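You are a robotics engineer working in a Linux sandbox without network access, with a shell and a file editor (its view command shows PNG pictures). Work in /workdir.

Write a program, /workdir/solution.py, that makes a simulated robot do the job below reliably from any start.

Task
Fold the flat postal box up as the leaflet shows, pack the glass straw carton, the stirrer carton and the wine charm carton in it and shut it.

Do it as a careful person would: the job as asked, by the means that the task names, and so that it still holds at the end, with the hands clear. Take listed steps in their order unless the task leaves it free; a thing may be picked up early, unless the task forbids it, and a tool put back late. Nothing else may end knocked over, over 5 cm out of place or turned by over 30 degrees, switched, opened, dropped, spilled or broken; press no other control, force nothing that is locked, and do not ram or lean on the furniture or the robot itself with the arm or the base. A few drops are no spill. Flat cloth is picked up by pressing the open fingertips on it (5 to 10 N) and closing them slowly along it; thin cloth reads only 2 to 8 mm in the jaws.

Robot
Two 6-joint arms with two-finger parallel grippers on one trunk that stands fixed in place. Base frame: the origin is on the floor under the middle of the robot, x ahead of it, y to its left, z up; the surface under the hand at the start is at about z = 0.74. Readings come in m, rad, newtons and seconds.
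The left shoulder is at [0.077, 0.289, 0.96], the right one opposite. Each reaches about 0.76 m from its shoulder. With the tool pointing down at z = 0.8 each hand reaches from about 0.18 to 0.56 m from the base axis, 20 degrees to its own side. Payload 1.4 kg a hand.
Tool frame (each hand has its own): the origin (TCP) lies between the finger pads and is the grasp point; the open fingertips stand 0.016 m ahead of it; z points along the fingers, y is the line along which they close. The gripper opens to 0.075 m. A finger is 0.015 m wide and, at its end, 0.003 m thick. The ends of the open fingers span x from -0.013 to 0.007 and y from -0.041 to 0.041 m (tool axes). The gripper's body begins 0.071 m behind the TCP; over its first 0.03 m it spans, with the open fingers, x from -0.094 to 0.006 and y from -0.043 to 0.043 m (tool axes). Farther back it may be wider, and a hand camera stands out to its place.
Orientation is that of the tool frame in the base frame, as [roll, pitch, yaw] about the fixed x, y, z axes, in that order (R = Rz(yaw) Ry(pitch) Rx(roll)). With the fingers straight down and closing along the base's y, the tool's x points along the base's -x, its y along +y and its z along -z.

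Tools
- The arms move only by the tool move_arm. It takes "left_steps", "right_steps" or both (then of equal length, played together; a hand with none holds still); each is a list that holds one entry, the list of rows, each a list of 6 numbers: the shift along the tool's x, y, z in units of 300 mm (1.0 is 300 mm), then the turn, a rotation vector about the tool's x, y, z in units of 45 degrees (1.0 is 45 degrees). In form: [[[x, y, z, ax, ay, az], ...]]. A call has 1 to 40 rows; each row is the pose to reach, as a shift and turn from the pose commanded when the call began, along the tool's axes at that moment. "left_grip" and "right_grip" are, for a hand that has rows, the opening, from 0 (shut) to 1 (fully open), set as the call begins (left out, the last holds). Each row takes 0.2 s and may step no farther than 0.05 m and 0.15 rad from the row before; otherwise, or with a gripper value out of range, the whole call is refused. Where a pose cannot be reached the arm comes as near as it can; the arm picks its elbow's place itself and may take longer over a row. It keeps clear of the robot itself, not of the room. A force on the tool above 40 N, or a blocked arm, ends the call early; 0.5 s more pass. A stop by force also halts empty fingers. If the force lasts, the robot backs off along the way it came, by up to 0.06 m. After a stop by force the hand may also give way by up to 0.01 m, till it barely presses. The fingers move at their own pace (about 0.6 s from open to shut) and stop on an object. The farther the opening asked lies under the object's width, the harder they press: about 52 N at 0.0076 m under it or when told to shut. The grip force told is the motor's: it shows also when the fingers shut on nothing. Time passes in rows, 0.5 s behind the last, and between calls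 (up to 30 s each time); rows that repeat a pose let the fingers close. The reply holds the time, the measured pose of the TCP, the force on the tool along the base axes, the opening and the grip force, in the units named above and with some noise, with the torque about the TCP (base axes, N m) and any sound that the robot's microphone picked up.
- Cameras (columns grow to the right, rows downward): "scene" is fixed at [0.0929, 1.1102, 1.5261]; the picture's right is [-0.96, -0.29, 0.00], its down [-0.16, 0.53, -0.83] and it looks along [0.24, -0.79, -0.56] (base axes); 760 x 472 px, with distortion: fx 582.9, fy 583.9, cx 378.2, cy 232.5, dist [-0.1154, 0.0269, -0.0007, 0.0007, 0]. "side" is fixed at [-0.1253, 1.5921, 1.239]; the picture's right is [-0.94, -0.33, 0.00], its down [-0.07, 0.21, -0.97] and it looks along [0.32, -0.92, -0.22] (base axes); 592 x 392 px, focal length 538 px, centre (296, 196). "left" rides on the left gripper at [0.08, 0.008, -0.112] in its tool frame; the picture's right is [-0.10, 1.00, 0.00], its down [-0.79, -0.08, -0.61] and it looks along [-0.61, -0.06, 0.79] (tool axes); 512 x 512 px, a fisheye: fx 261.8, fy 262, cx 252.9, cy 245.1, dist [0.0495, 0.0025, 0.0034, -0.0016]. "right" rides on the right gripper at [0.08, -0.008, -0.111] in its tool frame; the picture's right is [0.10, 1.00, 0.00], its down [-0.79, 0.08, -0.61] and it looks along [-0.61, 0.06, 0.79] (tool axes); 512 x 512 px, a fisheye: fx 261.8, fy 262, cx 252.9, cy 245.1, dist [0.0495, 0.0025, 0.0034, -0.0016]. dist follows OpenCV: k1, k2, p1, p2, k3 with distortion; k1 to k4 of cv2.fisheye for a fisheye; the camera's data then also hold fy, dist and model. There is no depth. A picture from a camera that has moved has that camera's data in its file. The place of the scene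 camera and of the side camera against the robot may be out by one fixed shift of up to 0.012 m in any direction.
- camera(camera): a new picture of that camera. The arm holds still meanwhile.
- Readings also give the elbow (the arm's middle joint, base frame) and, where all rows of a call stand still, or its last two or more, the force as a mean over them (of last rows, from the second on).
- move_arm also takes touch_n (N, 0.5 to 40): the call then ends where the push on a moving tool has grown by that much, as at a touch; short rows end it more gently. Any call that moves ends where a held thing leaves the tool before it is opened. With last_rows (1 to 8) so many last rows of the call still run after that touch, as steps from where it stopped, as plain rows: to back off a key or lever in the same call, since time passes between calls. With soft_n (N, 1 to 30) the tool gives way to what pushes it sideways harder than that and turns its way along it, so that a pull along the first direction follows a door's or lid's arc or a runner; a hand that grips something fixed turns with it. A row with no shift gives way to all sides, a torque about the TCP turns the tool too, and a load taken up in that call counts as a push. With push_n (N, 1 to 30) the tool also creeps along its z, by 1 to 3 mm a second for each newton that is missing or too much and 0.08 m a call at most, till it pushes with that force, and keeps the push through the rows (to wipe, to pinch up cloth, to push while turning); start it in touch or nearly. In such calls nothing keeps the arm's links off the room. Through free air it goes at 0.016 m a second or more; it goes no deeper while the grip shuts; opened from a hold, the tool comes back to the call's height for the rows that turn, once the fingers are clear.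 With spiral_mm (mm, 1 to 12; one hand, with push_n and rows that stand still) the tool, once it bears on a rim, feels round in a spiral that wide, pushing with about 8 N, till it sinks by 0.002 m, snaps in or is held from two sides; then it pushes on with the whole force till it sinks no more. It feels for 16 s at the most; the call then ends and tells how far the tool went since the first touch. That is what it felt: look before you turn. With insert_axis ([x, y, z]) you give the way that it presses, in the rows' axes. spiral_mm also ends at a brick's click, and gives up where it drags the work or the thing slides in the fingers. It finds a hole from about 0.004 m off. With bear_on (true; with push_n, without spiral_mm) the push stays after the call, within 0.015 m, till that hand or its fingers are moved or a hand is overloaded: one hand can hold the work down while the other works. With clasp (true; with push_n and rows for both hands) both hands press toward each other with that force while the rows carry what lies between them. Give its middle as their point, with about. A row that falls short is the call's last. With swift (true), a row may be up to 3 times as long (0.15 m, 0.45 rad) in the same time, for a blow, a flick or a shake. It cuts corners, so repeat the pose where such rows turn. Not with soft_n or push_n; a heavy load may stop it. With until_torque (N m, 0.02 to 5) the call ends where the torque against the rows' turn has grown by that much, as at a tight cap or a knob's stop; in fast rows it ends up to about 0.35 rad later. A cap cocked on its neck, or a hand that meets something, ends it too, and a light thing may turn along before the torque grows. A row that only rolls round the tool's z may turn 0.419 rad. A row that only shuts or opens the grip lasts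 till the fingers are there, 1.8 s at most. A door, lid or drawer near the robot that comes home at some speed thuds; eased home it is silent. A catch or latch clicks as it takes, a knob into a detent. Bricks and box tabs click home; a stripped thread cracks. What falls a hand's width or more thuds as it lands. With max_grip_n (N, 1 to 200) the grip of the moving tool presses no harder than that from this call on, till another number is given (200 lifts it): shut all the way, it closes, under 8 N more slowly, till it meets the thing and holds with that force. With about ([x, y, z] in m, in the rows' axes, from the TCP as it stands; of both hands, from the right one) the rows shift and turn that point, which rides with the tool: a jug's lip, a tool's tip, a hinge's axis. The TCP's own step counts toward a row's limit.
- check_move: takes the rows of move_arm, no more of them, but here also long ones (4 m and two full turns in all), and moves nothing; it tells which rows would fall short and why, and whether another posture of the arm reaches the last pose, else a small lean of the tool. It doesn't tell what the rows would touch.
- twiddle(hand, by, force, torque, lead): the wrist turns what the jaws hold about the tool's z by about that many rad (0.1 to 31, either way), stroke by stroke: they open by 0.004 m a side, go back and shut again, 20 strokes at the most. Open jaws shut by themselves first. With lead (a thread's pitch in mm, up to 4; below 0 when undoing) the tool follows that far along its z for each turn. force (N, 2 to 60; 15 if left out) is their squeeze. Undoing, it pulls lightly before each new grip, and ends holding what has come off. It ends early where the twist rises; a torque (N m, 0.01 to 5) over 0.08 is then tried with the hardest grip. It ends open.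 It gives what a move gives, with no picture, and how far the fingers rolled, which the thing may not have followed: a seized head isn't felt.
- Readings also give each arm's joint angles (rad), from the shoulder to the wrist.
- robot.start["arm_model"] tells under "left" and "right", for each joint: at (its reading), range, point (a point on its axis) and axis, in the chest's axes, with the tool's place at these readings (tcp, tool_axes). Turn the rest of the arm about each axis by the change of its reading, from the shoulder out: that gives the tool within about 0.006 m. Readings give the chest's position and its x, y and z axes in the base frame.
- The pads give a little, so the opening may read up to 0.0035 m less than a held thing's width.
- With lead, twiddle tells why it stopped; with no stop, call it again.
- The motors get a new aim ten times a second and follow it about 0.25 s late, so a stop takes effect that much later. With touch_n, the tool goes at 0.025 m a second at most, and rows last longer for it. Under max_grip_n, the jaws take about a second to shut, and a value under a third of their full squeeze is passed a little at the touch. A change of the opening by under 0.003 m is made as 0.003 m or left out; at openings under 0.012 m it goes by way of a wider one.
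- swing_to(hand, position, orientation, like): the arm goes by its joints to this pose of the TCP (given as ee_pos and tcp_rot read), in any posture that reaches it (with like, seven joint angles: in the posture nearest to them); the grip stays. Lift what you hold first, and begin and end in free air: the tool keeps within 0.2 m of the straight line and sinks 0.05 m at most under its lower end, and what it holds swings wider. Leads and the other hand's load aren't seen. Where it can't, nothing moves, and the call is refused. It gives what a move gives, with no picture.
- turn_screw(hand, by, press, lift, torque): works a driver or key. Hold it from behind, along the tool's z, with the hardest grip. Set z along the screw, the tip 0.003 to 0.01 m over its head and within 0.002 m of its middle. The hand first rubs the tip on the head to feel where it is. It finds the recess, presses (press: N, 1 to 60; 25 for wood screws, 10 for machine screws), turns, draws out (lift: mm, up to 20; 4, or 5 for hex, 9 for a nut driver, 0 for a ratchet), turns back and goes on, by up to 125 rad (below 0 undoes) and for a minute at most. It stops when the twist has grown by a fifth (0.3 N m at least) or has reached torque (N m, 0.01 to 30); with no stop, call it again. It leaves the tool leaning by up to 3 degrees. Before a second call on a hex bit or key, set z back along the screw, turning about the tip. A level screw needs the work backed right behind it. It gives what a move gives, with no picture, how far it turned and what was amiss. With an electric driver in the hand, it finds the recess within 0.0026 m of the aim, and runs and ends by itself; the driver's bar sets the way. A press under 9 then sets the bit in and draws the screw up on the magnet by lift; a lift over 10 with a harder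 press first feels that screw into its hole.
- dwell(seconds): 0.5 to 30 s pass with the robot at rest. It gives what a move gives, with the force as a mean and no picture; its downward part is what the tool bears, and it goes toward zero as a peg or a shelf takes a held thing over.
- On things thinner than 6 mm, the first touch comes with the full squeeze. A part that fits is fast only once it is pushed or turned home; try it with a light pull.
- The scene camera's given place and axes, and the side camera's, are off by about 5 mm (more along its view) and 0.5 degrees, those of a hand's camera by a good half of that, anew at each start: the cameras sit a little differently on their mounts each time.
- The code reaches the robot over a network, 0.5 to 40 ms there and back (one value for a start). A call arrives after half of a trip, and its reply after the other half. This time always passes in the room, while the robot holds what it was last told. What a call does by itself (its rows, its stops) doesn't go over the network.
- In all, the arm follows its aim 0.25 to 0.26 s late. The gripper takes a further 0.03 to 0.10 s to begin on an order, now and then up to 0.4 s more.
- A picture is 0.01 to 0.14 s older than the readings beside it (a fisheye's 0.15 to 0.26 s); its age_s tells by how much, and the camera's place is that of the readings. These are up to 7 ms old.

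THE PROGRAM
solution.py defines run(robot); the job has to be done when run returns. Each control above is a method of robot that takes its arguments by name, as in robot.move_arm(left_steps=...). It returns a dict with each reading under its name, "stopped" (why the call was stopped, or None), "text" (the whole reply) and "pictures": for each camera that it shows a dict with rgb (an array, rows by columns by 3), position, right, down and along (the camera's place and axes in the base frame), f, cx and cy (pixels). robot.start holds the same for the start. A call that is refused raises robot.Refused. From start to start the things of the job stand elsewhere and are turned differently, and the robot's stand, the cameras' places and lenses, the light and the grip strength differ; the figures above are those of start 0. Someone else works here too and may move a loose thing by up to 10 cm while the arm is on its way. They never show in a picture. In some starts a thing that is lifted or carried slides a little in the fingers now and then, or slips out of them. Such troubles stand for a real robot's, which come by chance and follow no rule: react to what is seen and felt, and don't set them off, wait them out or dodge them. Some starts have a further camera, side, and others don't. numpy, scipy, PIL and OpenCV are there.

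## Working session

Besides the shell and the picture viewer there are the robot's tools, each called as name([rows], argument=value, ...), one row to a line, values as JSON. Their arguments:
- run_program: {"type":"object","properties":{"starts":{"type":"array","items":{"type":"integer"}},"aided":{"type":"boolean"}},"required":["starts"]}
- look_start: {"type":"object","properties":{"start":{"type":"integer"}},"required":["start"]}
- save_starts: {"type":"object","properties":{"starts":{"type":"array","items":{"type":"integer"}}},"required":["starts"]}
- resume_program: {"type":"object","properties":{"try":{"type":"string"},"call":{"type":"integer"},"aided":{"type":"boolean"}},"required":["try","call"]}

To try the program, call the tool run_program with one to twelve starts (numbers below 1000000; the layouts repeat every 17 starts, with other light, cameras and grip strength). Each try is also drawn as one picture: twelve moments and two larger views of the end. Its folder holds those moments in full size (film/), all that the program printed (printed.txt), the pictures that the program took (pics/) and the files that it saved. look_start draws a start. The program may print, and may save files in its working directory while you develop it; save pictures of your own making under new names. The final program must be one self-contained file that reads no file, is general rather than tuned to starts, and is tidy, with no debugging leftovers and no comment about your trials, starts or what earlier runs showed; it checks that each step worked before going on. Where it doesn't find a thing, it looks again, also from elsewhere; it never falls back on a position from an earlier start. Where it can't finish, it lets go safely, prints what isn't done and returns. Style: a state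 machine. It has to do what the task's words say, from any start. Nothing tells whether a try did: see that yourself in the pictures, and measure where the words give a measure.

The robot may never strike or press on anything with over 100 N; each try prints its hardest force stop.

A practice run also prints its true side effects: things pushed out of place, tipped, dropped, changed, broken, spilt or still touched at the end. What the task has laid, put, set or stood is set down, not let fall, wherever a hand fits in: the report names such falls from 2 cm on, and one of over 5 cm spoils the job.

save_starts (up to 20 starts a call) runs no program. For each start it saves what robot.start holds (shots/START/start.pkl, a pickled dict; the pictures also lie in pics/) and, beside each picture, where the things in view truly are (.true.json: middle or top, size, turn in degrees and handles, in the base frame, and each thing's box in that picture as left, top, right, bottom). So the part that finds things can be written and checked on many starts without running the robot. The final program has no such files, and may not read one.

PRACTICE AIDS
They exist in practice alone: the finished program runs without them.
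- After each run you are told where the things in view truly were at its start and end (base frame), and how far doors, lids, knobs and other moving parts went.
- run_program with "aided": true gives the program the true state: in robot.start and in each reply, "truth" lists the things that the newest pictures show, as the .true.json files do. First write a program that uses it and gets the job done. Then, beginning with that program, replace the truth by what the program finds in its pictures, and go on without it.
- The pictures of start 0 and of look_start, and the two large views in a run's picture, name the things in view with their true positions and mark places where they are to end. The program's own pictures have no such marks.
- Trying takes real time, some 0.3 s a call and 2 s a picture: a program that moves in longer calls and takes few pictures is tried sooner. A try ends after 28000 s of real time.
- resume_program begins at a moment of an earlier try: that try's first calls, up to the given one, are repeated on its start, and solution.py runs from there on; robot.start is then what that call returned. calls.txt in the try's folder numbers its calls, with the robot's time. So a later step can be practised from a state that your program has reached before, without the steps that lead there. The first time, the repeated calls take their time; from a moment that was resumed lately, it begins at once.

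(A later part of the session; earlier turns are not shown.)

```bash
cd /workdir/src && cat f_planner.py g_steps.py
```

```text
# ======================================================================== the planner
# A step offers each hand many options, as stops in the box's frame. The planner picks those that
# the arms reach and that leave the most room, and finds a better place for the box if there are none.

Stop = namedtuple('Stop', 'phase way opening angles')
Option = namedtuple('Option', 'merit touch stops detail', defaults=[None])
Fits = namedtuple('Fits', 'numbers merits rooms shares balls')
Plan = namedtuple('Plan', 'score worker holder')
LEAST_ROOM, AMPLE_ROOM = 0.003, 0.02
MOST_GIVE = 0.105       # an arm whose command lies much farther ahead than this counts as blocked
EDGE_MARGIN = 0.03      # pressing on card nearer to the table's edge than this could tip the box off
THINGS = 'things'


def rating(merits, rooms):
    return np.where(rooms > LEAST_ROOM, merits + np.minimum(rooms / AMPLE_ROOM, 1), -np.inf)


class Stance:
    """An option that a hand has taken up; `share` is the part of the forces that the arm is strong enough for."""

    def __init__(self, hand, option, share):
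        self.hand, self.option, self.share = hand, option, share

    def path(self, scene):
        """The stops by their phase, for the box as it is now."""
        path = defaultdict(list)
        for stop in self.option.stops(scene.angles):
            way = stop.way.adjusted(NOTHING, stop.way.force * (self.share - 1)).within(scene.box)
            path[stop.phase].append(stop._replace(way=way))
        return path


def ways_of(*phases):
    return [stop.way for stops in phases for stop in stops]


class Choices:
    """The options of one hand in which its gripper clears the box, as arrays over option and stop.

    They are of no use where the arm is too weak for `least_share` of their forces.
    """

    def __init__(self, options, angles, least_share=0):
        paths = [list(option.stops(angles)) for option in options]

        def table(value):
            return np.array([[value(stop) for stop in path] for path in paths])

        tools, openings = table(lambda stop: stop.way.tool), table(lambda stop: stop.opening)
        poses, wrenches = table(lambda stop: panel_poses(stop.angles)), table(lambda stop: stop.way.wrench)
        balls = gripper_balls(tools, openings)
        gaps = np.array([panel_gaps(*pair).min(0) for pair in zip(np.float32(balls), np.float32(poses))])
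        gaps -= GRIPPER[:, 3]
        touched = np.array([[name in option.touch for name in PANELS] for option in options])
        gaps[..., :FINGERS] += np.where(touched, 1, 0.004)[..., None]
        rooms = np.minimum(gaps.min((1, 2)), (balls[..., 2] - GRIPPER[:, 3])[..., FINGERS:].min((1, 2)))
        kept = np.flatnonzero(rooms > LEAST_ROOM)
        self.options = [options[number] for number in kept]
        self.merits, self.rooms = np.array([option.merit for option in self.options]), rooms[kept]
        self.tools, self.openings, self.poses, self.wrenches = tools[kept], openings[kept], poses[kept], wrenches[kept]
        self.together = np.array([stop.phase not in ('above', 'alone') for stop in paths[0]])
        self.among_things, self.least_share = THINGS in options[0].touch, least_share

    def hopes(self, hand, boxes):
        """For poses of the box, a rating that no option passes there."""
        stops = np.unique(np.linspace(0, self.together.sum() - 1, 4).astype(int))
        tools = self.tools[:, self.together][:, stops]
        margins = np.array([solve_arm(hand, box @ tools)[1].min(1) for box in boxes])
        return rating(self.merits, np.minimum(self.rooms, 0.1 * margins)).max(1, initial=-np.inf)

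    def fits(self, hand, box, room, most):
        """The best options with the box at that pose, the very best first."""
        joints, margins = solve_arm(hand, box @ self.tools)
        numbers = np.flatnonzero(0.1 * margins.min(1) > LEAST_ROOM)
        joints, wrenches = joints[numbers], self.wrenches[numbers] @ np.kron(np.eye(2), box[:3, :3].T)
        jacobians = jacobian(hand, joints)
        gives = (jacobians @ wrenches[..., None])[..., 0] / STIFFNESS
        shares = MOST_GIVE / norm(gives[..., None, :] @ jacobians[..., :3]).max((1, 2), initial=MOST_GIVE)
        merits = np.where(shares > self.least_share, self.merits[numbers] + 2 * (shares - 1), -np.inf)
        loaded = joints + gives * shares[:, None, None]
        rooms = np.minimum(self.rooms[numbers], 0.1 * np.minimum(margins[numbers], limit_margin(loaded)).min(1))
        best = np.argsort(-rating(merits, rooms))[:most]
        numbers, joints, loaded, pressing = numbers[best], joints[best], loaded[best], wrenches[best, :, 2:3] < -1

        balls = arm_balls(hand, joints, self.openings[numbers])
        links = slice(len(GRIPPER), len(GRIPPER) + 3)
        around = room.gaps(balls) - RADII
        around[..., :FINGERS] += 1 if self.among_things else 0.004
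        tips = balls[..., :4, :]
        footing = np.where(pressing & (tips[..., 2] < TABLE + 0.012), room.behind_edge(tips) - EDGE_MARGIN, 1)
        to_panels = panel_gaps(balls[..., links, :], box @ self.poses[numbers]).min(2) - RADII[links]
        over_table = (balls[..., 2] - RADII - TABLE)[..., FINGERS:]
        rooms = np.min([rooms[best]] + [gaps.min((1, 2)) for gaps in (around, footing, to_panels, over_table)], 0)

        hardest = norm(self.wrenches[..., :3]).sum(0).argmax()
        pushing = arm_balls(hand, loaded[:, [hardest]], self.openings[numbers][:, [hardest]])
        balls = np.concatenate([balls[:, self.together], pushing], 1)
        ratings = rating(merits[best], rooms)
        order = np.argsort(-ratings)[:np.isfinite(ratings).sum()]
        return Fits(numbers[order], merits[best][order], rooms[order], shares[best][order], balls[order])

    def best(self, box, room):
        """The best rating that either hand gets with the box at that pose."""
        fits = [self.fits(hand, box, room, 20) for hand in SIDE]
        return max(rating(fit.merits, fit.rooms).max(initial=-np.inf) for fit in fits)

    def stance(self, hand, fits, index):
        return Stance(hand, self.options[fits.numbers[index]], fits.shares[index])


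class Step:
    """The choices of the working hand and of the one that holds the box, and the place that suits them best."""

    def __init__(self, work, hold=None, home=None, hands=tuple(SIDE), in_line=0):
        self.work, self.hold, self.home, self.hands, self.in_line = work, hold, home, hands, in_line

    def hopes(self, boxes):
        return np.max([self.work.hopes(hand, boxes) + (self.hold.hopes(OTHER[hand], boxes) if self.hold else 1)
                       for hand in self.hands], 0)

    def plan(self, box, room, least=-np.inf):
        """The best plan that scores more than `least`, or None."""
        best = None
        for hand in self.hands:
            workers = self.work.fits(hand, box, room, 40)
            if len(workers.numbers):
                plans = self.pairs(hand, workers, box, room, least) if self.hold else self.alone(hand, workers)
                for plan in plans:
                    if plan.score > least:
                        best, least = plan, plan.score
        return best

    def alone(self, hand, workers):
        yield Plan(rating(workers.merits, workers.rooms)[0] + 1, self.work.stance(hand, workers, 0), None)

    def pairs(self, hand, workers, box, room, least):
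        """Ever better plans in which the other hand holds the box, clear of the working one."""
        holders = self.hold.fits(OTHER[hand], box, room, 300)
        hopes, sideways = rating(holders.merits, holders.rooms), self.hold.tools[holders.numbers, 1, 1, 3]
        for index, score in enumerate(rating(workers.merits, workers.rooms)):
            offsets = self.in_line * np.abs(sideways - self.work.tools[workers.numbers[index], -1, 1, 3])
            for first in range(0, len(hopes), 20):
                if score + hopes[first] <= least:
                    break
                part = slice(first, first + 20)
                spare = apart(holders.balls[part], workers.balls[index, ::-2]).min(1) - 0.02
                scores = score + rating(holders.merits[part], np.minimum(holders.rooms[part], spare)) - offsets[part]
                if scores.max() > least:
                    least = scores.max()
                    yield Plan(least, self.work.stance(hand, workers, index),
                               self.hold.stance(OTHER[hand], holders, first + scores.argmax()))


def places_between(start, goals, count=25):
    change = goals - start
    change[..., 2] = wrap(change[..., 2])
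    return start + change[..., None, :] * np.linspace(0, 1, count)[:, None]


class Ground:
    """The places to which the box can be slid, with or without turning it."""

    def __init__(self, scene, turning):
        self.room, self.outline, self.here = scene.room, outline_points(scene.angles), place_of(scene.box)
        self.turning, self.margin = turning, min(0.02, self.clearance(self.here) - 0.003)

    def clearance(self, places):
        boxes = on_table(places)
        floor = apply(boxes, np.c_[PANELS['floor'].outline, np.zeros(4)])
        return np.minimum(self.room.gaps(apply(boxes, self.outline)).min(-1), self.room.behind_edge(floor).min(-1))

    def stations(self, home):
        """Free places round `home`, the nearest first."""
        turns = np.arange(-180, 180, 12) if self.turning else [self.here[2] - home[2]]
        places = np.array(list(product(np.arange(-8, 9) * 0.025, np.arange(-14, 9) * 0.025, turns))) + home
        places = places[self.clearance(places) > 0.02]
        return places[np.argsort(effort(home, places))]

    def path_to(self, goal):
        """Places on a free way to the goal, straight or round one corner; None if there is no such way."""
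        corners = np.vstack([(self.here + places_between(self.here, goal)[-1]) / 2, self.stations(goal)])
        corners = corners[np.argsort(effort(self.here, corners) + effort(goal, corners), kind='stable')]
        for some in np.array_split(corners[:3000], 30):
            paths = np.hstack([places_between(self.here, some, 15), places_between(goal, some, 15)[:, -2::-1]])
            free = self.clearance(paths).min(1) > self.margin
            if free.any():
                return paths[free.argmax()]
        return None


def better_place(step, ground, least):
    """The way to a place where the step scores more than `least`, after a charge for being far from its home."""
    places, best = ground.stations(step.home), None
    for some in np.array_split(places[:1500], 10):
        if not len(some):
            break
        charges = 4 * effort(step.home, some)
        hopes = step.hopes(on_table(some)) - charges
        for index in np.argsort(hopes)[::-1][:8]:
            plan = hopes[index] > least and step.plan(on_table(some[index]), ground.room, least + charges[index])
            path = ground.path_to(some[index]) if plan else None
            if path is not None:
                best, least = path, plan.score - charges[index] + 0.05
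        if best is not None and least > 1 - charges.max():
            break
    return best


def best_slide(choices, places, scene):
    """The grip in which one hand takes the box farthest along the places, and the places that it gets to."""
    slides = []
    for hand in SIDE:
        fits = choices.fits(hand, scene.box, scene.room, 20)
        for index, number in enumerate(fits.numbers):
            joints, margins = solve_arm(hand, on_table(places)[:, None] @ choices.tools[number])
            gaps = (scene.room.gaps(arm_balls(hand, joints, choices.openings[number])) - RADII).min(-1)
            rooms = np.minimum.accumulate(np.minimum(0.1 * margins, gaps).min(1))
            count = np.count_nonzero(rooms > 2 * LEAST_ROOM)
            if count > 2:
                score = 6 * count / len(places) + rating(fits.merits[index], min(fits.rooms[index], rooms[count - 1]))
                slides.append((score, choices.stance(hand, fits, index), places[:count]))
    return max(slides, key=lambda slide: slide[0])[1:] if slides else None


# ======================================================================== the steps

# With the box at these places (x, y, heading), both arms reach its sides, its body, or its lid while that lies flat.
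SIDES_HOME, BODY_HOME, LID_HOME = np.array([[0.41, 0.15, 30], [0.41, 0.17, 82], [0.52, 0.135, 160]])
RIM = 0.056


def _finger_skin():
    """Points on the shut fingers, from their tip."""
    points = []
    for z in np.r_[np.linspace(0.0145, -0.005, 20), np.linspace(-0.007, -0.055, 21)]:
        thickness = np.interp(-z, [-0.015, 0, 0.02, 0.04, 0.057], [0.003, 0.0048, 0.01, 0.017, 0.024])
        points += product((0.0065, np.interp(-z, [-0.015, 0.04], [-0.005, -0.05])), (thickness, -thickness), [z])
    return np.array(points) - TIP


FINGER_SKIN = _finger_skin()

# The middle of the free edge by which a panel is folded, its width, and how far aside a hand may take it.
FreeEdge = namedtuple('FreeEdge', 'spot width aside')
FREE_EDGES = {'side_l': FreeEdge((0, 0.1548), 0.0533, 0.05), 'side_r': FreeEdge((0, -0.1548), 0.0533, 0.05),
              'wing_l': FreeEdge((0.218, 0.142), 0.045, 0.018), 'wing_r': FreeEdge((0.218, -0.142), 0.045, 0.018)}


def home_for(name):
    return SIDES_HOME if name in SIDES else LID_HOME


def rest_after(fold):
    """The angle to which card springs back from a fold that was held for some seconds."""
    return 0.64 * max(fold - 11, 0)


def edge_height(name, angles):
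    return apply(panel_pose(name, angles), [*FREE_EDGES[name].spot, 0])[2]


def lean(toward, tilt, roll):
    """Fingers down, then pointing by `tilt` toward an azimuth; `roll` turns the jaws."""
    return about(UP, toward) @ about(Y, -tilt) @ about(UP, roll) @ DOWN


def slope(tilt, side, roll):
    """Fingers down, then pointing by `side` to the left and by `tilt` toward the lid."""
    return about(Y, -tilt) @ about(X, side) @ about(UP, roll) @ DOWN


def lowest_corner(axes):
    """The x of the fingertip's corner that meets a level face first."""
    return 0.001 if abs(axes[2, 0]) < 0.05 else -0.005 if axes[2, 0] > 0 else 0.007


def lying(angles):
    return [name for name, matrix in zip(PANELS, panel_poses(angles)) if matrix[2, 2] > 0.99]


def upright_stops(way, opening, height, angles):
    yield Stop('hover', way.shifted(UP * height), opening, angles)
    yield Stop('near', way.shifted(UP * height / 2), opening, angles)
    yield Stop('work', way, opening, angles)


# ---- a hand that holds the box down

def hold_stops(way, opening, later, angles):
    yield Stop('above', way.shifted(UP * 0.06), opening, angles)
    yield Stop('hold', way, opening, angles)
    yield Stop('alone', way.shifted(), opening, {**angles, **later})


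def floor_holds(spots, force, later, angles):
    """Options to press the shut fingers on flat card, at spots that are given with their merit."""
    leans = [(0, 0, roll) for roll in range(0, 360, 60)] + list(product(range(0, 360, 45), (18, 35), range(0, 360, 90)))
< truncated lines 299-392 >
...ield Stop('work', first.pushing(first.force * 0.8), 0, angles)
    for phase, stage, force in stages:
        more, state = sum(stage.values()) - rest, {**angles, **stage}
        if more > 5:
            yield Stop(phase, behind(name, state, spot, axes, force * min(more / 14, 1)), 0, state)


def pushing_leans(inward, gap):
    """Axes, with their merit, in which the fingertips get under an edge that stands `gap` above the table."""
    gap = np.clip(gap, 0.008, 0.016)
    for turn, tilt, roll in product((0, -30, 30, -60, 60), (8, 20, 32, 42), range(0, 360, 45)):
        axes = lean(azimuth(inward) + turn, tilt, roll)
        skin = FINGER_SKIN @ axes.T
        height, reach = skin[:, 2] - skin[:, 2].min(), skin @ inward
        bite = reach[height < gap - 0.005].max() - reach[(height > gap - 0.001) & (height < gap + 0.008)].max()
        if bite > 0.0005:
            yield axes, min(bite, 0.004) * 100 - abs(turn) / 250 - 0.4


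def sweeping(name, angles):
    """Fold a side or a wing far over, so that it springs back to a right angle."""
    edge, (_, outward, _, axis) = FREE_EDGES[name], hinge(name, {})
    rising = (20, 30, 42, 55, 68, 82, 96, 110, 124, 136)
    if name in SIDES:
        stages = [('work', {name: angle}, 3.8) for angle in rising] + [('bear', {name: 143}, 11), ('bear', {name: 149}, 20)]
        spots = [((x, outward[1] * y), 3 * y - 1.5 * abs(x)) for x in (-0.11, -0.05, 0, 0.05, 0.11) for y in (-0.04, -0.01, 0.02)]
    else:
        stages = [('work', {name: angle}, 4.5) for angle in rising + (148, 158, 166)]
        spots = [((0.218 + x, -outward[1] * y), -3 * y) for x in (-0.06, -0.03, 0, 0.03) for y in (0, 0.02, 0.045)]
    options = [Option(merit - 0.1 * abs(k), with_children(name) + ['lid'],
                      partial(push_stops, name, edge.spot + axis[:2] * edge.aside * k, axes, stages))
               for axes, merit in pushing_leans(-outward, edge_height(name, angles)) for k in (0, -1, 1)]
    holds = floor_holds(spots, 16, stages[-1][1], angles)
    return Step(Choices(options, angles), Choices(holds, angles), home_for(name))


# ---- rolling the front wall over the ears

# The front wall's angle as it rises, and by how much its top and the inner wall give meanwhile.
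FRONT_RISE = [(12, 4, 3), (22, 8, 7), (32, 10, 9), (44, 10, 9), (56, 9, 8), (68, 8, 7), (80, 8, 7), (90, 12, 10)]
# The inner fingertip's place from the front crease, the tool's tilt, the opening, the angles of the
# wall's top and of the inner wall, and the push of the outer finger on the front wall.
FRONT_ROLL = [(0.024, 0.091, 22, 0.066, 28, 12, 0), (0.036, 0.08, 22, 0.066, 47, 12, 0),
              (0.043, 0.068, 22, 0.066, 66, 12, 0), (0.046, 0.056, 22, 0.06, 80, 14, 0),
              (0.0455, 0.046, 17, 0.051, 86, 22, 3), (0.0435, 0.035, 11, 0.047, 88, 36, 7),
              (0.041, 0.023, 5, 0.043, 90, 46, 9), (0.0385, 0.012, 0, 0.04, 90, 52, 9)]


def roll_stops(y, side, roll, angles):
    def given(name, give):
        return max(angles[name] + give / 2, give)

    stages = [('work', {'front': front, 'top': given('top', top), 'inner': given('inner', inner)}, 3.2)
              for front, top, inner in FRONT_RISE]
    forward = Y * np.sign(slope(26, side, roll)[0, 1])
    for phase, way, _, state in push_stops('inner', np.array([-0.188, y]), slope(26, side, roll), stages, angles):
        opening = np.interp(sum(state[name] for name in FRONT_WALL), [41, 83], [0, 0.066])
        yield Stop(phase, Way(way.point, way.axes, way.force, way.at + forward * opening / 2), opening, state)
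    for x, z, tilt, opening, top, inner, push in FRONT_ROLL:
        if top + inner < min(angles['top'] + angles['inner'] + 10, 130):
            continue
        axes, state = slope(tilt, side, roll), {**angles, 'front': 90, 'top': top, 'inner': inner}
        force, torque = hinge('inner', state).normal * 6.5 + X * push, cross(-axes @ forward * opening, X * push)
        way = Way(PANELS['front'].crease + [x, y, z], axes, force, TIP + forward * opening / 2, torque)
        yield Stop('roll', way, opening, state)


def rolling(angles):
    """Push the front wall up with the shut fingers, then roll the inner wall over it between the opened jaws."""
    touch = FRONT_WALL + EARS[:2] + ('floor',)
    options = [Option(-abs(y) * 6 - abs(side) / 100, touch, partial(roll_stops, y, side, roll))
               for y, side, roll in product((0, -0.025, 0.025), (0, -15, 15, -30, 30), (90, -90))]
    spots = [((x, y), 0.1 - 3 * abs(y) - 3 * x) for x in (0.03, 0.055) for y in (-0.05, -0.025, 0, 0.025, 0.05)]
    holds = floor_holds(spots, 15, {'front': 90, 'top': 45, 'inner': 45}, angles)
    return Step(Choices(options, angles), Choices(holds, angles), BODY_HOME)


def clamping(angles):
    """Come down astride the front wall once it is rolled."""
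    options = [Option(-abs(y) * 6 - abs(side) / 100, FRONT_WALL + EARS[:2] + ('floor',),
                      partial(upright_stops, Way([-0.073, y, 0.008], slope(0, side, roll)), 0.036, 0.085))
               for y, side, roll in product((0, -0.025, 0.025), (0, -15, 15, -30, 30), (90, -90))]
    return Step(Choices(options, angles), home=BODY_HOME)


def seating(angles):
    """Press the top of the front wall, so that the inner wall's tabs go home in their slots."""
    presses = rim_holds(18, {}, (0, -0.03, 0.03), range(0, 360, 45), (4, 12, 22))
    return Step(Choices(presses, angles), home=BODY_HOME)


# ---- turning a panel that is held by its faces

def pinch(name, angles, spot, slant, flip):
    """The jaws hold a spot of a panel; the fingers point at its crease, turned by `slant` in its plane."""
    _, outward, normal, _ = hinge(name, angles)
    fingers = about(normal, slant) @ -outward
    point = apply(panel_pose(name, angles), [*spot, CARD / 2])
    return Way(point, frame(fingers, cross(normal * flip, fingers)), at=NOTHING)


def pinch_stops(first, turning, last, opening, angles):
    """Take a panel at `first`, turn it through the pairs (way, angles) and let it go at the pair `last`."""
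    yield Stop('hover', first.withdrawn(0.045), opening, angles)
    yield Stop('near', first, opening, angles)
    for way, state in turning:
        yield Stop('work', way, CARD, state)
    yield Stop('ease', last[0], 0.024, last[1])
    yield Stop('leave', last[0].withdrawn(0.042), 0.024, last[1])


def bend_stops(name, spot, slant, flip, lag, fold, rest, along, angles):
    """Bend a panel to the angle `fold` and let it go at `rest`; the jaws meet it turned ahead by `lag`."""
    def held(angle, force=NOTHING):
        state = {**angles, **along, name: angle}
        return pinch(name, state, spot, slant, flip).pushing(force), state

    start, opening = angles[name] + lag, 0.04 if name == 'flap' else 0.032
    first = Way(pinch(name, angles, spot, slant, flip).point, held(start)[0].axes, at=NOTHING)
    first = first.shifted(UP * max(0.002 - gripper_balls(first.tool, opening)[:, 2].min(), 0))
    turning = [held(angle, -UP * (0 if name == 'flap' else 2)) for angle in np.linspace(start, fold, 8)]
    return pinch_stops(first, turning, held(rest), opening, angles)


def ear_grip(name, reach, height, slant, flip):
    """The spot, slant and flip for a pinch that takes an ear from above."""
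    along, across = hinge(name, {}).outward[0], hinge(PANELS[name].parent, {}).outward[1]
    return (along * (0.0732 + reach), across * (0.1015 + height)), along * across * (90 + slant), flip


def ear_bending(name, angles):
    """Take an ear from above and turn it about its upright crease, in two goes where the wrist cannot turn so far."""
    side, options = PANELS[name].parent, []
    folds = (161, 115) if angles[name] < 40 else (161,)
    for reach, slant, flip, lag, fold in product((0.044, 0.05), (0, -15, 15, -28, 28, -40, 40), (1, -1), (0, 18), folds):
        grip = ear_grip(name, reach, 0.0475, slant, flip)
        fingers = apply(pinch(name, {side: 90, name: fold}, *grip).tool, FINGER_SKIN + TIP)
        if np.abs(fingers[fingers[:, 2] < RIM, 1]).max() < 0.0965:
            options.append(Option((fold - 161) / 80 - abs(slant) / 100 - (reach - 0.044) * 10 - lag / 100, (name, side),
                                  partial(bend_stops, name, *grip, lag, fold, rest_after(fold), {side: 90.5})))
    spots = [((x, y), -abs(x) - abs(y)) for x in (-0.165, -0.105, -0.05, 0, 0.05, 0.105, 0.17) for y in (-0.065, 0, 0.065)
             if ('inner' if x < -0.08 else 'lid' if x > 0.08 else 'floor') in lying(angles)]
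    holds = floor_holds(spots, 12, {name: 130}, angles)
    return Step(Choices(options, angles), Choices(holds, angles), BODY_HOME)


def tip_stops(ear, grip, tilt, angles):
    def held(floor, front, force):
        state = {**angles, 'floor': floor, 'front': front}
        return pinch(ear, state, *grip).pushing(-UP * force), state

    turning = [held(angle, max(angle, angles['front']), min(angle / 4, 4)) for angle in np.linspace(0, tilt, 6)]
    return pinch_stops(turning[0][0], turning, held(0, rest_after(tilt), 0), 0.032, angles)


def front_tipping(angles):
    """Take the box by a front ear and tip it forward, so that the table bends the front wall up."""
    options = [Option((tilt - 38) / 20 - abs(slant) / 100, (ear, PANELS[ear].parent),
                      partial(tip_stops, ear, ear_grip(ear, 0.036, 0.041, slant, flip), tilt))
               for ear, slant, flip, tilt in product(EARS[:2], (0, -15, 15, -28, 28), (1, -1), (38, 32))]
    return Step(Choices(options, angles), home=BODY_HOME)


def flap_bending(angles):
    options = [Option(-abs(slant) / 200 - lag / 60 - abs(y) * 2, ['flap'],
                      partial(bend_stops, 'flap', (0.305, y), slant, flip, lag, 137, rest_after(137), {}))
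               for y, slant, flip, lag in product((0, -0.045, 0.045), (0, -20, 20, -40, 40), (1, -1), (0, 15, 30))]
    return Step(Choices(options, angles), Choices(rim_holds(10, {}), angles), BODY_HOME)


def raise_stops(wing, flip, first_slant, last_slant, top, angles):
    across = hinge(wing, {}).outward[1]

    def held(back, lid, slant, push):
        state = {**angles, 'back': back, 'lid': lid}
        _, outward, normal, _ = hinge('back', state)
        way = pinch(wing, state, (0.196, across * 0.128), across * slant, flip)
        return way if push is None else way.pushing(normal * push + outward * 1.5), state

    turning = [held(angles['back'] + (top - angles['back']) * share, max(angles['lid'] * (1 - share), min(50 * share, 7)),
                    first_slant + (last_slant - first_slant) * share, min(20 * share, 3)) for share in np.linspace(0, 1, 8)]
    last = held(top * 0.62, 0, (first_slant + last_slant) / 2, None)
    return pinch_stops(turning[0][0].shifted(), turning, last, 0.03, angles)


def back_raising(angles):
    """Take the lid loosely by a wing and stand the back wall up."""
    options = [Option((top - 86) / 30 - abs(first - last) / 100, WINGS, partial(raise_stops, wing, flip, first, last, top))
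               for wing, flip, top, first, last in product(WINGS, (1, -1), (86, 76), (0, -25), (-10, -25, -40, -55))]
    spots = [((x, y), -3 * abs(y)) for x in (-0.03, 0) for y in (-0.05, 0, 0.05)]
    holds = floor_holds(spots, 12, {'back': 86, 'lid': 7}, angles)
    return Step(Choices(options, angles), Choices(holds, angles), BODY_HOME)


# ---- sliding the box, packing it and shutting it

def handle_grips(names, angles):
    """The choices for taking the box by one of these sides; one that is still low is bent up in the jaws."""
    options = []
    for name, k, slant, flip, lag in product(names, (0, -1, 1), (0, -22, 22, -40, 40), (1, -1), (0, 15, 25, 35, 45)):
        edge, (_, outward, _, axis), fold = FREE_EDGES[name], hinge(name, {}), angles[name] + lag
        spot = edge.spot + (axis * edge.aside * 0.7 * k - outward * (0.017 if angles[name] > 45 else 0.009))[:2]
        if lag == 0 or fold < 70:
            stops = partial(bend_stops, name, spot, slant, flip, lag, fold, max(rest_after(fold), angles[name]), {})
            options.append(Option(-abs(slant) / 100 - lag / 60 - abs(k) / 8, [name, 'floor'], stops, name))
    return Choices(options, angles)


def carton_grips(carton):
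    """Ways to hold a carton across its width, in its own frame, each with its merit."""
    length = carton.size[0]
    for x, tilt, roll in product((0, -0.2 * length, 0.2 * length), (0, -12, 12, -24, 24, -34, 34), (0, 180)):
        axes = slope(tilt, 0, roll)
        yield Way([x, 0, 0.003], axes, at=np.array([lowest_corner(axes), 0, TIP[2]])), -abs(tilt) / 100 - abs(x) * 15


def picking(carton, scene):
    """The choices for taking a carton where it lies, with the jaws as wide as its neighbours allow."""
    options, others = [], scene.others(carton)
    for way, merit in carton_grips(carton):
        for opening in np.minimum(carton.size[1] + np.array([0.024, 0.014, 0.007]), WIDE):
            balls = gripper_balls(way.within(carton.pose).tool, opening)
            if all((other.gaps(balls) - GRIPPER[:, 3]).min() > 0.003 for other in others):
                stops = partial(upright_stops, way.within(inverse(scene.box) @ carton.pose), opening, 0.08)
                options.append(Option(merit + 20 * (opening - carton.size[1]), (THINGS, 'floor'), stops, (way, opening)))
                break
    return Choices(options, scene.angles) if options else None


def placing(hand, carton, grips, height, angles):
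    berths = [pose([*carton.slot, height], about(UP, turn)) for turn in (0, 180)]
    options = [Option(merit, ['floor'], partial(upright_stops, grip[0].within(berth), carton.size[1] + 0.004, 0.08), grip)
               for (grip, merit), berth in product(grips, berths)]
    return Step(Choices(options, angles), home=BODY_HOME, hands=[hand])


SHUTTING = ([('work', {'back': back, 'lid': lid}, 2)
             for back, lid in ((44, 5), (55, 7), (66, 9), (78, 11), (87, 15), (88, 26), (88, 36), (88, 44))]
            + [('tuck', {'back': 88, 'lid': 50 + 6 * k}, 2 + 0.8 * k) for k in range(6)]
            + [('alone', {'back': 89, 'lid': 85}, 6), ('alone', {'back': 90, 'lid': 89}, 6)])


def shutting(angles):
    """One hand pushes the lid over; the fingers of the other stand on the front wall and lead the flap in."""
    options = [Option(merit - abs(y) * 2, ('lid', 'flap'), partial(push_stops, 'lid', np.array([0.262, y]), axes, SHUTTING))
               for axes, merit in pushing_leans(-X, 0.016) for y in (0, -0.03, 0.03)]
    guides = []
    for y, side, roll in product((0, -0.03, 0.03), (0, -15, 15), (90, 270)):
        axes = slope(21, side, roll)
        way = Way([-0.0738, y, 0.0555], axes, -UP * 14, np.array([lowest_corner(axes), -np.sign(axes[0, 1]) * 0.0055, TIP[2]]))
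        guides.append(Option(-abs(side) / 100 - abs(y) * 2, FRONT_WALL + EARS[:2] + ('flap',),
                             partial(hold_stops, way, 0.005, {'back': 88, 'lid': 65, 'flap': 105})))
    return Step(Choices(options, angles), Choices(guides, angles), BODY_HOME, in_line=12)
```

```bash
cd /workdir && ls runs | tail -14; cat src/lg.py; python3 src/lg.py 109_start22 525 570 | cut -c1-420
```

```text
108_start11
108_start5
109_start1
109_start20
109_start22
109_start29
110_start19
110_start24
110_start27
110_start30
110_start31
110_start32
110_start33
110_start34
# compact log view: lg.py run [from-call] ; one line per step
import sys,re
run=sys.argv[1]; first=int(sys.argv[2]) if len(sys.argv)>2 else 0; last=int(sys.argv[3]) if len(sys.argv)>3 else 1e9
out=[];call=0
for l in open(f'/workdir/runs/{run}/log.txt'):
    l=l.rstrip(); m=re.search(r'^\s*(?:!! )?\[(\d+)\]',l)
    if m: call=int(m[1])
    if not first<=call<=last or 'held thing left' in l and 'row' in l and call<0: continue
    l=re.sub(r' t=\d+ cpu=\d+','',l) if not l.startswith('end') else l
    l=re.sub(r'z\[.*?\] ','',l); l=re.sub(r'\s+',' ',l).replace('stopped: stopped in ','').replace('; the commanded pose is now the measured one','')
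    l=re.sub(r'\| ([lrs]\d\.\d ?)+',lambda m:'q'+min(re.findall(r'\d\.\d',m[0]))+' ',l)
    if l.startswith(' ') and out and '!!' not in l: out[-1]+=l
    else: out.append(l.strip())
print('\n'.join(o[:330] for o in out))
[528] row 2 (right hand): the held thing left the tool [538] right hand out of reac: row 4 (row 4: the arm would meet the other arm; short by 0.013 m and 0.035 rad) [539] right hand out of reac: row 1 (row 1: the arm would meet the other arm; short by 0.013 m and 0.035 rad) [540] right hand out of reac: row 1 (row 1: the arm wou
[570] seating the front wall
```

```bash
cd /workdir && cat src/tr.py src/t24.py src/t20.py src/aid.py; sed -n 60,170p src/g_steps.py
```

```text
# tr.py run from to [angles,..] : per-call trace in the true box frame
import sys,pickle,numpy as np
exec(open('/workdir/src/a_geometry.py').read()); exec(open('/workdir/src/b_arm.py').read())
np.set_printoptions(precision=1,suppress=True,linewidth=200)
R=pickle.load(open(f'/workdir/runs/{sys.argv[1]}/rec.pkl','rb')); a,b=int(sys.argv[2]),int(sys.argv[3])
names=(sys.argv[4] if len(sys.argv)>4 else 'front,top,inner').split(','); hands=sys.argv[5:] or ['left','right']
place=None; last={}
for k,n in zip(R,R[1:]):
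    if k['place'] is not None: place=k['place']
    if not a<=k['call']<=b: continue
    B=inverse(k['box']); s=f"{k['call']} {k['name'][:2]} "+' '.join(f"{k['angles'].get(x,np.nan):.0f}" for x in names)
    d=apply(B,on_table(place)[:3,3])*1e3; s+=f" box({d[0]:.1f},{d[1]:.1f},{wrap(place[2]-place_of(k['box'])[2]):.1f})"
    for h in hands:
        w=k['ways'][h]; p=apply(B,w['point'])*1e3
        if h in last and np.allclose(last[h],np.r_[w['point'],w['force'],k['r'][h+'_opening']],atol=2e-4): continue
        last[h]=np.r_[w['point'],w['force'],k['r'][h+'_opening']]
        rd=pose(k['r'][h+'_ee_pos'],Rotation.from_euler('xyz',k['r'][h+'_tcp_rot']).as_matrix())
        e=B[:3,:3]@(n['points'][h]-w['point'])*1e3 if np.allclose(n['ways'][h]['at'],w['at']) else np.full(3,np.nan)
        s+=f" | {h[0]} {p} e{e} F{B[:3,:3]@w['force']} o{k['r'][h+'_opening']*1e3:.1f}"
    print(s.replace('  ',' ').replace('  ',' '),k['r'].get('heard',''))
exec(open('/workdir/src/ld.py').read())
for run in sorted(glob.glob('/workdir/runs/'+sys.argv[1]+'*')):
    try: R=pickle.load(open(run+'/rec.pkl','rb')); S=snaps(run.split('/')[-1]); F={h:S[max(S)]['scene'][2]['arms'][h][2]['faults'] for h in SIDE}
    except: continue
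    out=[]
    for k in R:
        r=k['r']; B={h:apply(shoulder_fault(h,F[h]),arm_balls(h,F[h][:6]+solve_arm(h,pose(r[h+'_ee_pos'],Rotation.from_euler('xyz',r[h+'_tcp_rot']).as_matrix()))[0],r[h+'_opening'])) for h in SIDE}
        G=cdist(B['left'],B['right'])-RADII-RADII[:,None]; i,j=np.unravel_index(G.argmin(),G.shape)
        le=[a for a in r if 'leant' in a]; st=S[max([c for c in S if c<k['call']] or [0])]['state']
        if le or G.min()<0.016: out.append(f"{k['call']}{st[5:8]}:{G.min()*1e3:.0f}({i-len(GRIPPER)},{j-len(GRIPPER)}){le or ''}")
    print(run[-11:],*out)
exec(open('/workdir/src/ld.py').read())
# simulate the decisions of the rest of the job with perfect steps, from a snapshot: RUN CALL
class Done(BaseException): pass
class Sim(Job):
    def engage(s,plan): raise Done(plan)
    def drag(s,stance,places): s.log.append(f'drag{np.round(places[-1],2)}'); s.tracker.put(places[-1])
    def slide(s,stance,places): s.log.append(f'slide{np.round(places[-1],2)}'); s.tracker.put(places[-1])
    def shut_lid(s): s.begin('shutting the lid', 4, shutting, [])
    def pack_carton(s,c):
        s.count('packing '+c.name,3); hand,grips=s.carton_grips(c)
        if not grips: s.log.append('NOGRIP'); c.berth=pose([*c.slot,CARD]); return
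        plan=s.prepare(partial(placing,hand,c,grips,CARD)); c.berth=pose([*c.slot,CARD]); s.scene.note_cartons(); s.log.append(f'pack{plan.score:.1f}')
def simulate(job,st):
    job.__class__=Sim; job.log=[]; t0=time.process_time(); job.hands.heard='click click'
    for it in range(60):
        before=dict(job.tries); job.stage=st
        if st==job.finish: job.log.append('OK'); break
        try: st=st()
        except Done as e:
            p=e.args[0]; w=[a for a in job.tries if job.tries[a]!=before.get(a) and 'slid' not in a][0]; n=w.split()[-1]; job.last_step=w
            job.log.append(f'{w[:4]}-{n}:{p.score:.1f}'+(f'/{p.worker.share:.2f}' if p.worker.share<0.99 else ''))
            A={'lifting':{n:20},'folding':{n:99 if 'wing' in n else 90,**{e:-37 for e in with_children(n)[1:]}} if n in PANELS else {},'rolling':dict(front=90,top=87,inner=93,ear_lf=90,ear_rf=90),'seating':{},'raising':dict(back=33),'shutting':dict(back=88,lid=93)}.get(w.split()[0])
            if A is None: A={n:18} if n=='front' else {n:list(p.worker.option.stops(job.angles))[-1].angles[n]}
            job.tracker.assume(A)
        except Trouble as e:
            job.log.append(f'!{e}'); 
            if isinstance(e,Hopeless) or job.log[-2:-1]==job.log[-1:]: break
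    return ' '.join(job.log)+' cpu %.0f'%(time.process_time()-t0)
if __name__=='__main__':
  for a in sys.argv[1:]:
    run,call=a.split('@'); call=max(c for c in snaps(run) if c<=int(call)); job=job_at(run,call); job.__class__=Sim
    print(a,np.round(place_of(job.scene.box),2),simulate(job,getattr(job,job.snap['state'])),flush=True)
# ---- development only
import pickle,time,glob,traceback
np.set_printoptions(precision=3,suppress=True,linewidth=200)
LOG=open('log.txt','w'); EVENTS=[]; SNAPS={}
def log(*a): __builtins__['print'](*a,file=LOG,flush=True) if isinstance(__builtins__,dict) else __builtins__.print(*a,file=LOG,flush=True)
def print(*a): log(f'  !! [{SPY.calls}]',*a)
def short(angles,names=None): return ' '.join(f'{n}={a:.0f}' for n,a in angles.items() if (n in names if names is not None else abs(a)>0.6))
class Spy:
    def __init__(s,robot): s.robot,s.start,s.Refused=robot,robot.start,robot.Refused; s.calls=0; s.seen={}; s.rec=[]; s.note(robot.start,'start',{})
    def note(s,r,name,a):
        s.last=r; s.now={t['name']:t for t in r.get('truth') or []}; s.seen.update(s.now)
        if name not in ('start','camera'):
            A=JOB.scene.arms; s.rec.append(dict(call=s.calls,name=name,time=r['time'],angles=true_angles(s.now),place=true_place(s.now) if 'flat postal box' in s.now else None,box=JOB.scene.box,
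              ways={h:vars(A[h].way) for h in SIDE},points={h:A[h].point for h in SIDE},r={k:v for k,v in r.items() if k not in('pictures','truth','text')},cartons={n:t for n,t in s.now.items() if 'carton' in n}))
        for k in r:
            if k=='heard' or 'reach' in k or 'leant' in k or k=='stopped' and r[k]: log(f'   [{s.calls}] {k[:22]}: {str(r[k])[:110]}')
    def __getattr__(s,name):
        def call(**a):
            s.calls+=1; r=getattr(s.robot,name)(**a); s.note(r,name,a); return r
        return call
def plain(o):
    if isinstance(o,Room): return ('@','Room',dict(heights=o.heights,edge=o.edge))
    if isinstance(o,Tracker): return ('@','Tracker',dict(belief=tuple(o.belief),doubts=dict(o.doubts),usual=dict(o.usual_quality),fixed=set(o.fixed)))
    if isinstance(o,(Arm,Way,Scene,Carton)): return ('@',type(o).__name__,plain(vars(o)))
    if isinstance(o,View): return ('@','View',o.id)
    if isinstance(o,Load): return None
    if type(o) is dict: return {k:plain(v) for k,v in o.items()}
    if type(o) is list: return [plain(v) for v in o]
    return o
def revive(o):
    if type(o) is tuple and len(o)==3 and isinstance(o[0],str) and o[0]=='@':
        if o[1]=='Room': return Room(**o[2])
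        if o[1]=='Tracker': return o[2]
        x=object.__new__(globals()[o[1]]); vars(x).update(revive(o[2])); return x
    if type(o) is dict: return {k:revive(v) for k,v in o.items()}
    if type(o) is list: return [revive(v) for v in o]
    return o
def spy_on(cls,name,before=None,after=None):
    f=getattr(cls,name)
    def g(self,*a,**k):
        if before: before(self,*a,**k)
        r=f(self,*a,**k)
        if after: after(self,r,*a,**k)
        return r
    g.__name__=name; setattr(cls,name,g)
def viewed(view,r,camera,picture,arms,usual=None):
    p=dict(picture); p['rgb']=cv2.imencode('.png',np.ascontiguousarray(p['rgb'][...,::-1]))[1]; view.id=sum(e[0]=='see' for e in EVENTS)
    EVENTS.append(('see',camera,p,dict(call=SPY.calls,truth=dict(SPY.now),seen=dict(SPY.seen),arms={h:{k:v for k,v in vars(a).items() if k!='way'} for h,a in arms.items()},carried=bool(JOB.scene.carried),usual=usual)))
spy_on(View,'__init__',after=viewed)
DEPTH=[0]
def recorded(cls,name):
    f=getattr(cls,name)
    def g(self,*a):
        if not DEPTH[0]: EVENTS.append(('call',name,plain([JOB.scene.cartons.index(x) if isinstance(x,Carton) else x for x in a])))
        DEPTH[0]+=1
        try: return f(self,*a)
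        finally: DEPTH[0]-=1
    setattr(cls,name,g)
for _n in 'put assume fix expect follow search calibrate resolve'.split(): recorded(Tracker,_n)
for _n in 'find furnish see_grip'.split(): recorded(Scene,_n)
def place_error():
    if 'flat postal box' not in SPY.seen: return ''
    d=place_of(JOB.scene.box)-true_place(SPY.seen); return 'err %.0f %.0f %.1f'%(d[0]*1e3,d[1]*1e3,wrap(d[2]))
QS=[]
spy_on(Tracker,'accept',lambda t,m:QS.append(m.view.name[0]+'%.1f'%quality(m)))
def qs(): s=' '.join(QS); QS.clear(); return s
spy_on(Tracker,'follow',after=lambda t,r,v:r or log(f'   [{SPY.calls}] view {v.id} {v.name} does not fit'))
spy_on(Tracker,'search',after=lambda t,r,v:log(f'   [{SPY.calls}] search',r,qs(),place_error()))
spy_on(Tracker,'calibrate',after=lambda t,r,v:log(f'   [{SPY.calls}] calibrate',r,len(v),qs(),place_error()))
def found(scene,r,c,views,*a):
    T=SPY.seen.get(c.name)
    if not r or len(views)==1: log(f'   [{SPY.calls}] {c.name[:7]}',r,'' if not r or not T or 'yaw' not in T else 'err %s %.0f tilt %.0f'%(np.round((apply(c.pose,UP*c.size[2]/2)-T['centre'])*1e3),(azimuth(c.pose[:3,0])-T['yaw']+90)%180-90,T['tilt']))
spy_on(Scene,'find',after=found)
spy_on(Carton,'shows_at',after=lambda c,r,*a:r or log(f'   [{SPY.calls}] {c.name[:7]} does not show'))
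GRIP=[0]
spy_on(Scene,'see_grip',lambda s,v:GRIP.__setitem__(0,s.carried.grip),lambda s,r,v:log('   grip slid',np.round((s.carried.grip.point-GRIP[0].point)*1e3,1),np.round(np.degrees(rotation_vector(s.carried.grip.axes@GRIP[0].axes.T)),1)))
def planned(job,plan,make):
    R=job.scene.box[:3,:3]; z=lambda st:next(iter(st.path(job.scene).values()))[0].way.axes[:,2]@R
    HEAD.append(f'plan {plan.score:.1f} {plan.worker.hand[0]} z{np.round(z(plan.worker),1)} at {np.round(place_of(job.scene.box),2)}')
def peak(first,names):
    return ' '.join(f"^{max([k['angles'][n] for k in SPY.rec if k['call']>first and n in k['angles']],default=-1):.0f}" for n in names)
MARK=[0]; HEAD=[]
def counted(job,what,most): MARK[0]=SPY.calls; log(f'[{SPY.calls}] t={job.hands.time:.0f} cpu={time.process_time():.0f} {what}')
def released(job,r,expected):
    T=true_angles(SPY.seen); A=job.angles
    log('  ',' '.join(HEAD),'->',peak(MARK[0],expected),'|',' '.join(f'{n} {A[n]:.0f}/{T.get(n,np.nan):.0f}' for n in A if n in expected or abs(A[n]-T.get(n,A[n]))>7),'|',qs(),place_error()); HEAD.clear()
spy_on(Job,'prepare',after=planned); spy_on(Job,'count',counted); spy_on(Job,'review',after=released)
spy_on(Hands,'push_round',after=lambda h,r,*a,**k:r or log('  slipped',SPY.calls))
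class Enough(BaseException): pass
def snap(name):
    def before(job):
        if SPY.calls not in SNAPS: SNAPS[SPY.calls]=dict(state=name,scene=plain(job.scene),tries=dict(job.tries),seen=dict(SPY.seen),heard=job.hands.heard,casts=dict(job.eyes.casts))
        if name==globals().get('UNTIL'): raise Enough
    return before
for _n in UNDONE: spy_on(Job,_n,snap(_n))
def run(robot):
    global SPY,JOB
    SPY=Spy(robot); JOB=job=Job(SPY)
    try:
        if 'RESUME' in globals():
            def when(r): return abs([k['time'] for k in pickle.load(open(f'/workdir/runs/{r[0]}/rec.pkl','rb')) if k['call']<=r[1]][-1]-robot.start['time'])
            R=min(RESUME,key=when) if isinstance(RESUME,list) else RESUME; log('resume',R)
            k=pickle.load(open(f'/workdir/runs/{R[0]}/snaps.pkl','rb'))[R[1]]; SPY.calls=R[1]; SPY.seen={**k['seen'],**SPY.seen}; job.hands.heard=k['heard']
            old=vars(revive(k['scene'])); job.scene.arms.update(old.pop('arms')); t=old.pop('tracker'); vars(job.scene).update(old)
            for c in job.scene.cartons: c.berth=getattr(c,'berth',None)
            job.tracker.belief=Belief(*t['belief']); job.tracker.usual_quality.update(t['usual']); job.tracker.fixed=t.get('fixed',set()); job.eyes.casts=k.get('casts',{}); job.survey=getattr(job,k['state']); job.stage=job.survey; job.survey=lambda:job.stage
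            EVENTS.append(('resume',k['scene']))
        experiment(job) if 'experiment' in globals() else job.run()
    except Enough: log('enough')
    except Exception: log(traceback.format_exc()[-900:])
    finally:
        log(f'end [{SPY.calls}] t={job.hands.time:.0f} cpu={time.process_time():.0f}',short(true_angles(SPY.seen)))
        for n,o in dict(events=EVENTS,snaps=SNAPS,rec=SPY.rec).items(): pickle.dump(o,open(n+'.pkl','wb'))
    yield Stop('work', way, opening, angles)


# ---- a hand that holds the box down

def hold_stops(way, opening, later, angles):
    yield Stop('above', way.shifted(UP * 0.06), opening, angles)
    yield Stop('hold', way, opening, angles)
    yield Stop('alone', way.shifted(), opening, {**angles, **later})


def floor_holds(spots, force, later, angles):
    """Options to press the shut fingers on flat card, at spots that are given with their merit."""
    leans = [(0, 0, roll) for roll in range(0, 360, 60)] + list(product(range(0, 360, 45), (18, 35), range(0, 360, 90)))
    touch = lying(angles)
    return [Option(merit - tilt / 200, touch,
                   partial(hold_stops, Way([*spot, 0.001], lean(toward, tilt, roll), -UP * force), 0, later))
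            for spot, merit in spots for toward, tilt, roll in leans]


def rim_holds(force, later, places=(-0.06, 0, 0.06), azimuths=(-90, -45, 0, 45, 90), tilts=(20, 35, 48)):
    """Options to press the shut fingers on the top of the front wall."""
    return [Option(-tilt / 200 - abs(y) * 3, FRONT_WALL + EARS[:2],
                   partial(hold_stops, Way([-0.0732, y, RIM], lean(toward, tilt, roll), -UP * force), 0, later))
            for y, toward, tilt, roll in product(places, azimuths, tilts, range(0, 360, 45))]


# ---- raising a flat panel by its edge, between the open jaws of one hand

class JawLift(namedtuple('JawLift', 'name along flip side')):
    """One fingertip presses the blank inside of the crease; the other one grips the panel's edge and rises."""

    def way(self, inside, roll, opening, press=0, lift=0, pull=0):
        crease, outward, _, axis = hinge(self.name, {})
        crease = crease + axis * (([*FREE_EDGES[self.name].spot, 0] - crease) @ axis + self.along)
        across = outward * np.cos(np.radians(roll)) + UP * np.sin(np.radians(roll))
        up = cross(axis, across)
        fingers = about(across, self.side) @ -up
        axes = frame(fingers, cross(across * self.flip, fingers))
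        at = np.array([lowest_corner(axes), -self.flip * opening / 2, TIP[2]])
        force = up * lift - UP * press - outward * pull
        return Way(crease - outward * inside + UP * CARD / 2, axes, force, at, cross(across * opening, up * lift))

    def rows(self, inside, rest):
        """The panel's angle, the hand's roll, the opening and the outer finger's lift, as the hand rolls."""
        width, first = FREE_EDGES[self.name].width, np.radians(-2.4)
        height = width * np.sin(np.radians(rest) - first) - inside * np.sin(first)
        for roll in first + np.radians([0, 2, 4.5, 7, 10, 13.5, 17, 21]):
            slant = np.arcsin(min((height + inside * np.sin(roll)) / width, 0.94))
            angle = np.degrees(roll + slant)
            opening = width * np.cos(slant) + inside * np.cos(roll) + CARD / 2 * np.sin(slant)
            lift = 0.19 / width * min((angle - rest) / 13, 1) * np.cos(slant)
            yield angle, np.degrees(roll), opening, lift * (1 if rest < 2 else np.interp(slant, [0.1, 0.5], [0.7, 0]))

    def inside(self, opening, rest):
        return opening - FREE_EDGES[self.name].width * np.cos(np.radians(rest))

    def stops(self, angles):
        inside = self.inside(0.069, angles[self.name])
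        yield Stop('hover', self.way(inside, -2.4, WIDE).shifted(UP * 0.06), WIDE, angles)
        yield Stop('work', self.way(inside, -2.4, WIDE, 24), WIDE, angles)
        yield Stop('work', self.way(inside, 20, 0.06, 24), 0.06, {**angles, self.name: 50})


def edge_lifting(name, angles):
    touch, aside = with_children(name) + lying(angles), FREE_EDGES[name].aside * 0.6
    lifts = [JawLift(name, *rest) for rest in product((0, -aside, aside), (1, -1), (0, -12, 12, -25, 25))]
    options = [Option(-abs(lift.side) / 100 - abs(lift.along) * 6, touch, lift.stops, lift) for lift in lifts]
    return Step(Choices(options, angles, least_share=0.9), home=home_for(name))


# ---- pushing a panel round with the shut fingers

def against(name, angles, spot, axes, force):
    """The shut fingers touch the outer face of a panel, with their tip behind that spot of the blank."""
    matrix, number, skin = panel_pose(name, angles), NUMBER[name], FINGER_SKIN @ axes.T
    local = skin @ matrix[:3, :3] + [*spot, 0]
    over = ((local >= PANEL_LOW[number]) & (local <= PANEL_HIGH[number]))[:, :2].all(1)
    tip = apply(matrix, [*spot, -local[over, 2].max()])
    tip[2] = max(tip[2], -skin[:, 2].min())
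    return Way(tip, axes, matrix[:3, 2] * force)


def behind(name, angles, spot, axes, force, depth=0.014):
    """The shut fingers touch a rising panel from outside, with their tip `depth` below that spot of its edge."""
    _, outward, normal, _ = hinge(name, angles)
    away, skin = hinge(name, {}).outward, FINGER_SKIN @ axes.T
    if outward @ away < 0:
        return against(name, angles, spot - away[:2] * depth, axes, force)
    edge = apply(panel_pose(name, angles), [*spot, 0])
    height = max(edge[2] - depth, 0) - skin[:, 2].min()
    below = edge[2] - height - skin[:, 2]
    offsets = np.where(below >= 0, -below * (outward @ away) / max(outward[2], 0.05) - skin @ away, -1)
    contact = skin[offsets.argmax()]
    inward = 0 if name == 'lid' else np.interp(outward[2], [0.35, 0.8], [5, 0])
    return Way(edge + away * offsets.max() + UP * (height - edge[2]) + contact, axes,
               normal * force - outward * inward, TIP + contact @ axes)


def push_stops(name, spot, axes, stages, angles):
    """Get behind a panel's free edge and push it through the stages: (phase, angles, force)."""
    rest, away = sum(angles[key] for key in stages[0][1]), hinge(name, {}).outward
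    first = behind(name, angles, spot, axes, 0)
    under = (apply(panel_pose(name, angles), [*spot, 0]) - apply(first.tool, TIP)) @ away
    back = away * (under + 0.014) if rest < 90 else -hinge(name, angles).normal * 0.015
    yield Stop('hover', first.shifted(back + UP * 0.05), 0, angles)
    yield Stop('near', first.shifted(back), 0, angles)
    yield Stop('work', first.pushing(first.force * 0.8), 0, angles)
    for phase, stage, force in stages:
        more, state = sum(stage.values()) - rest, {**angles, **stage}
        if more > 5:
```

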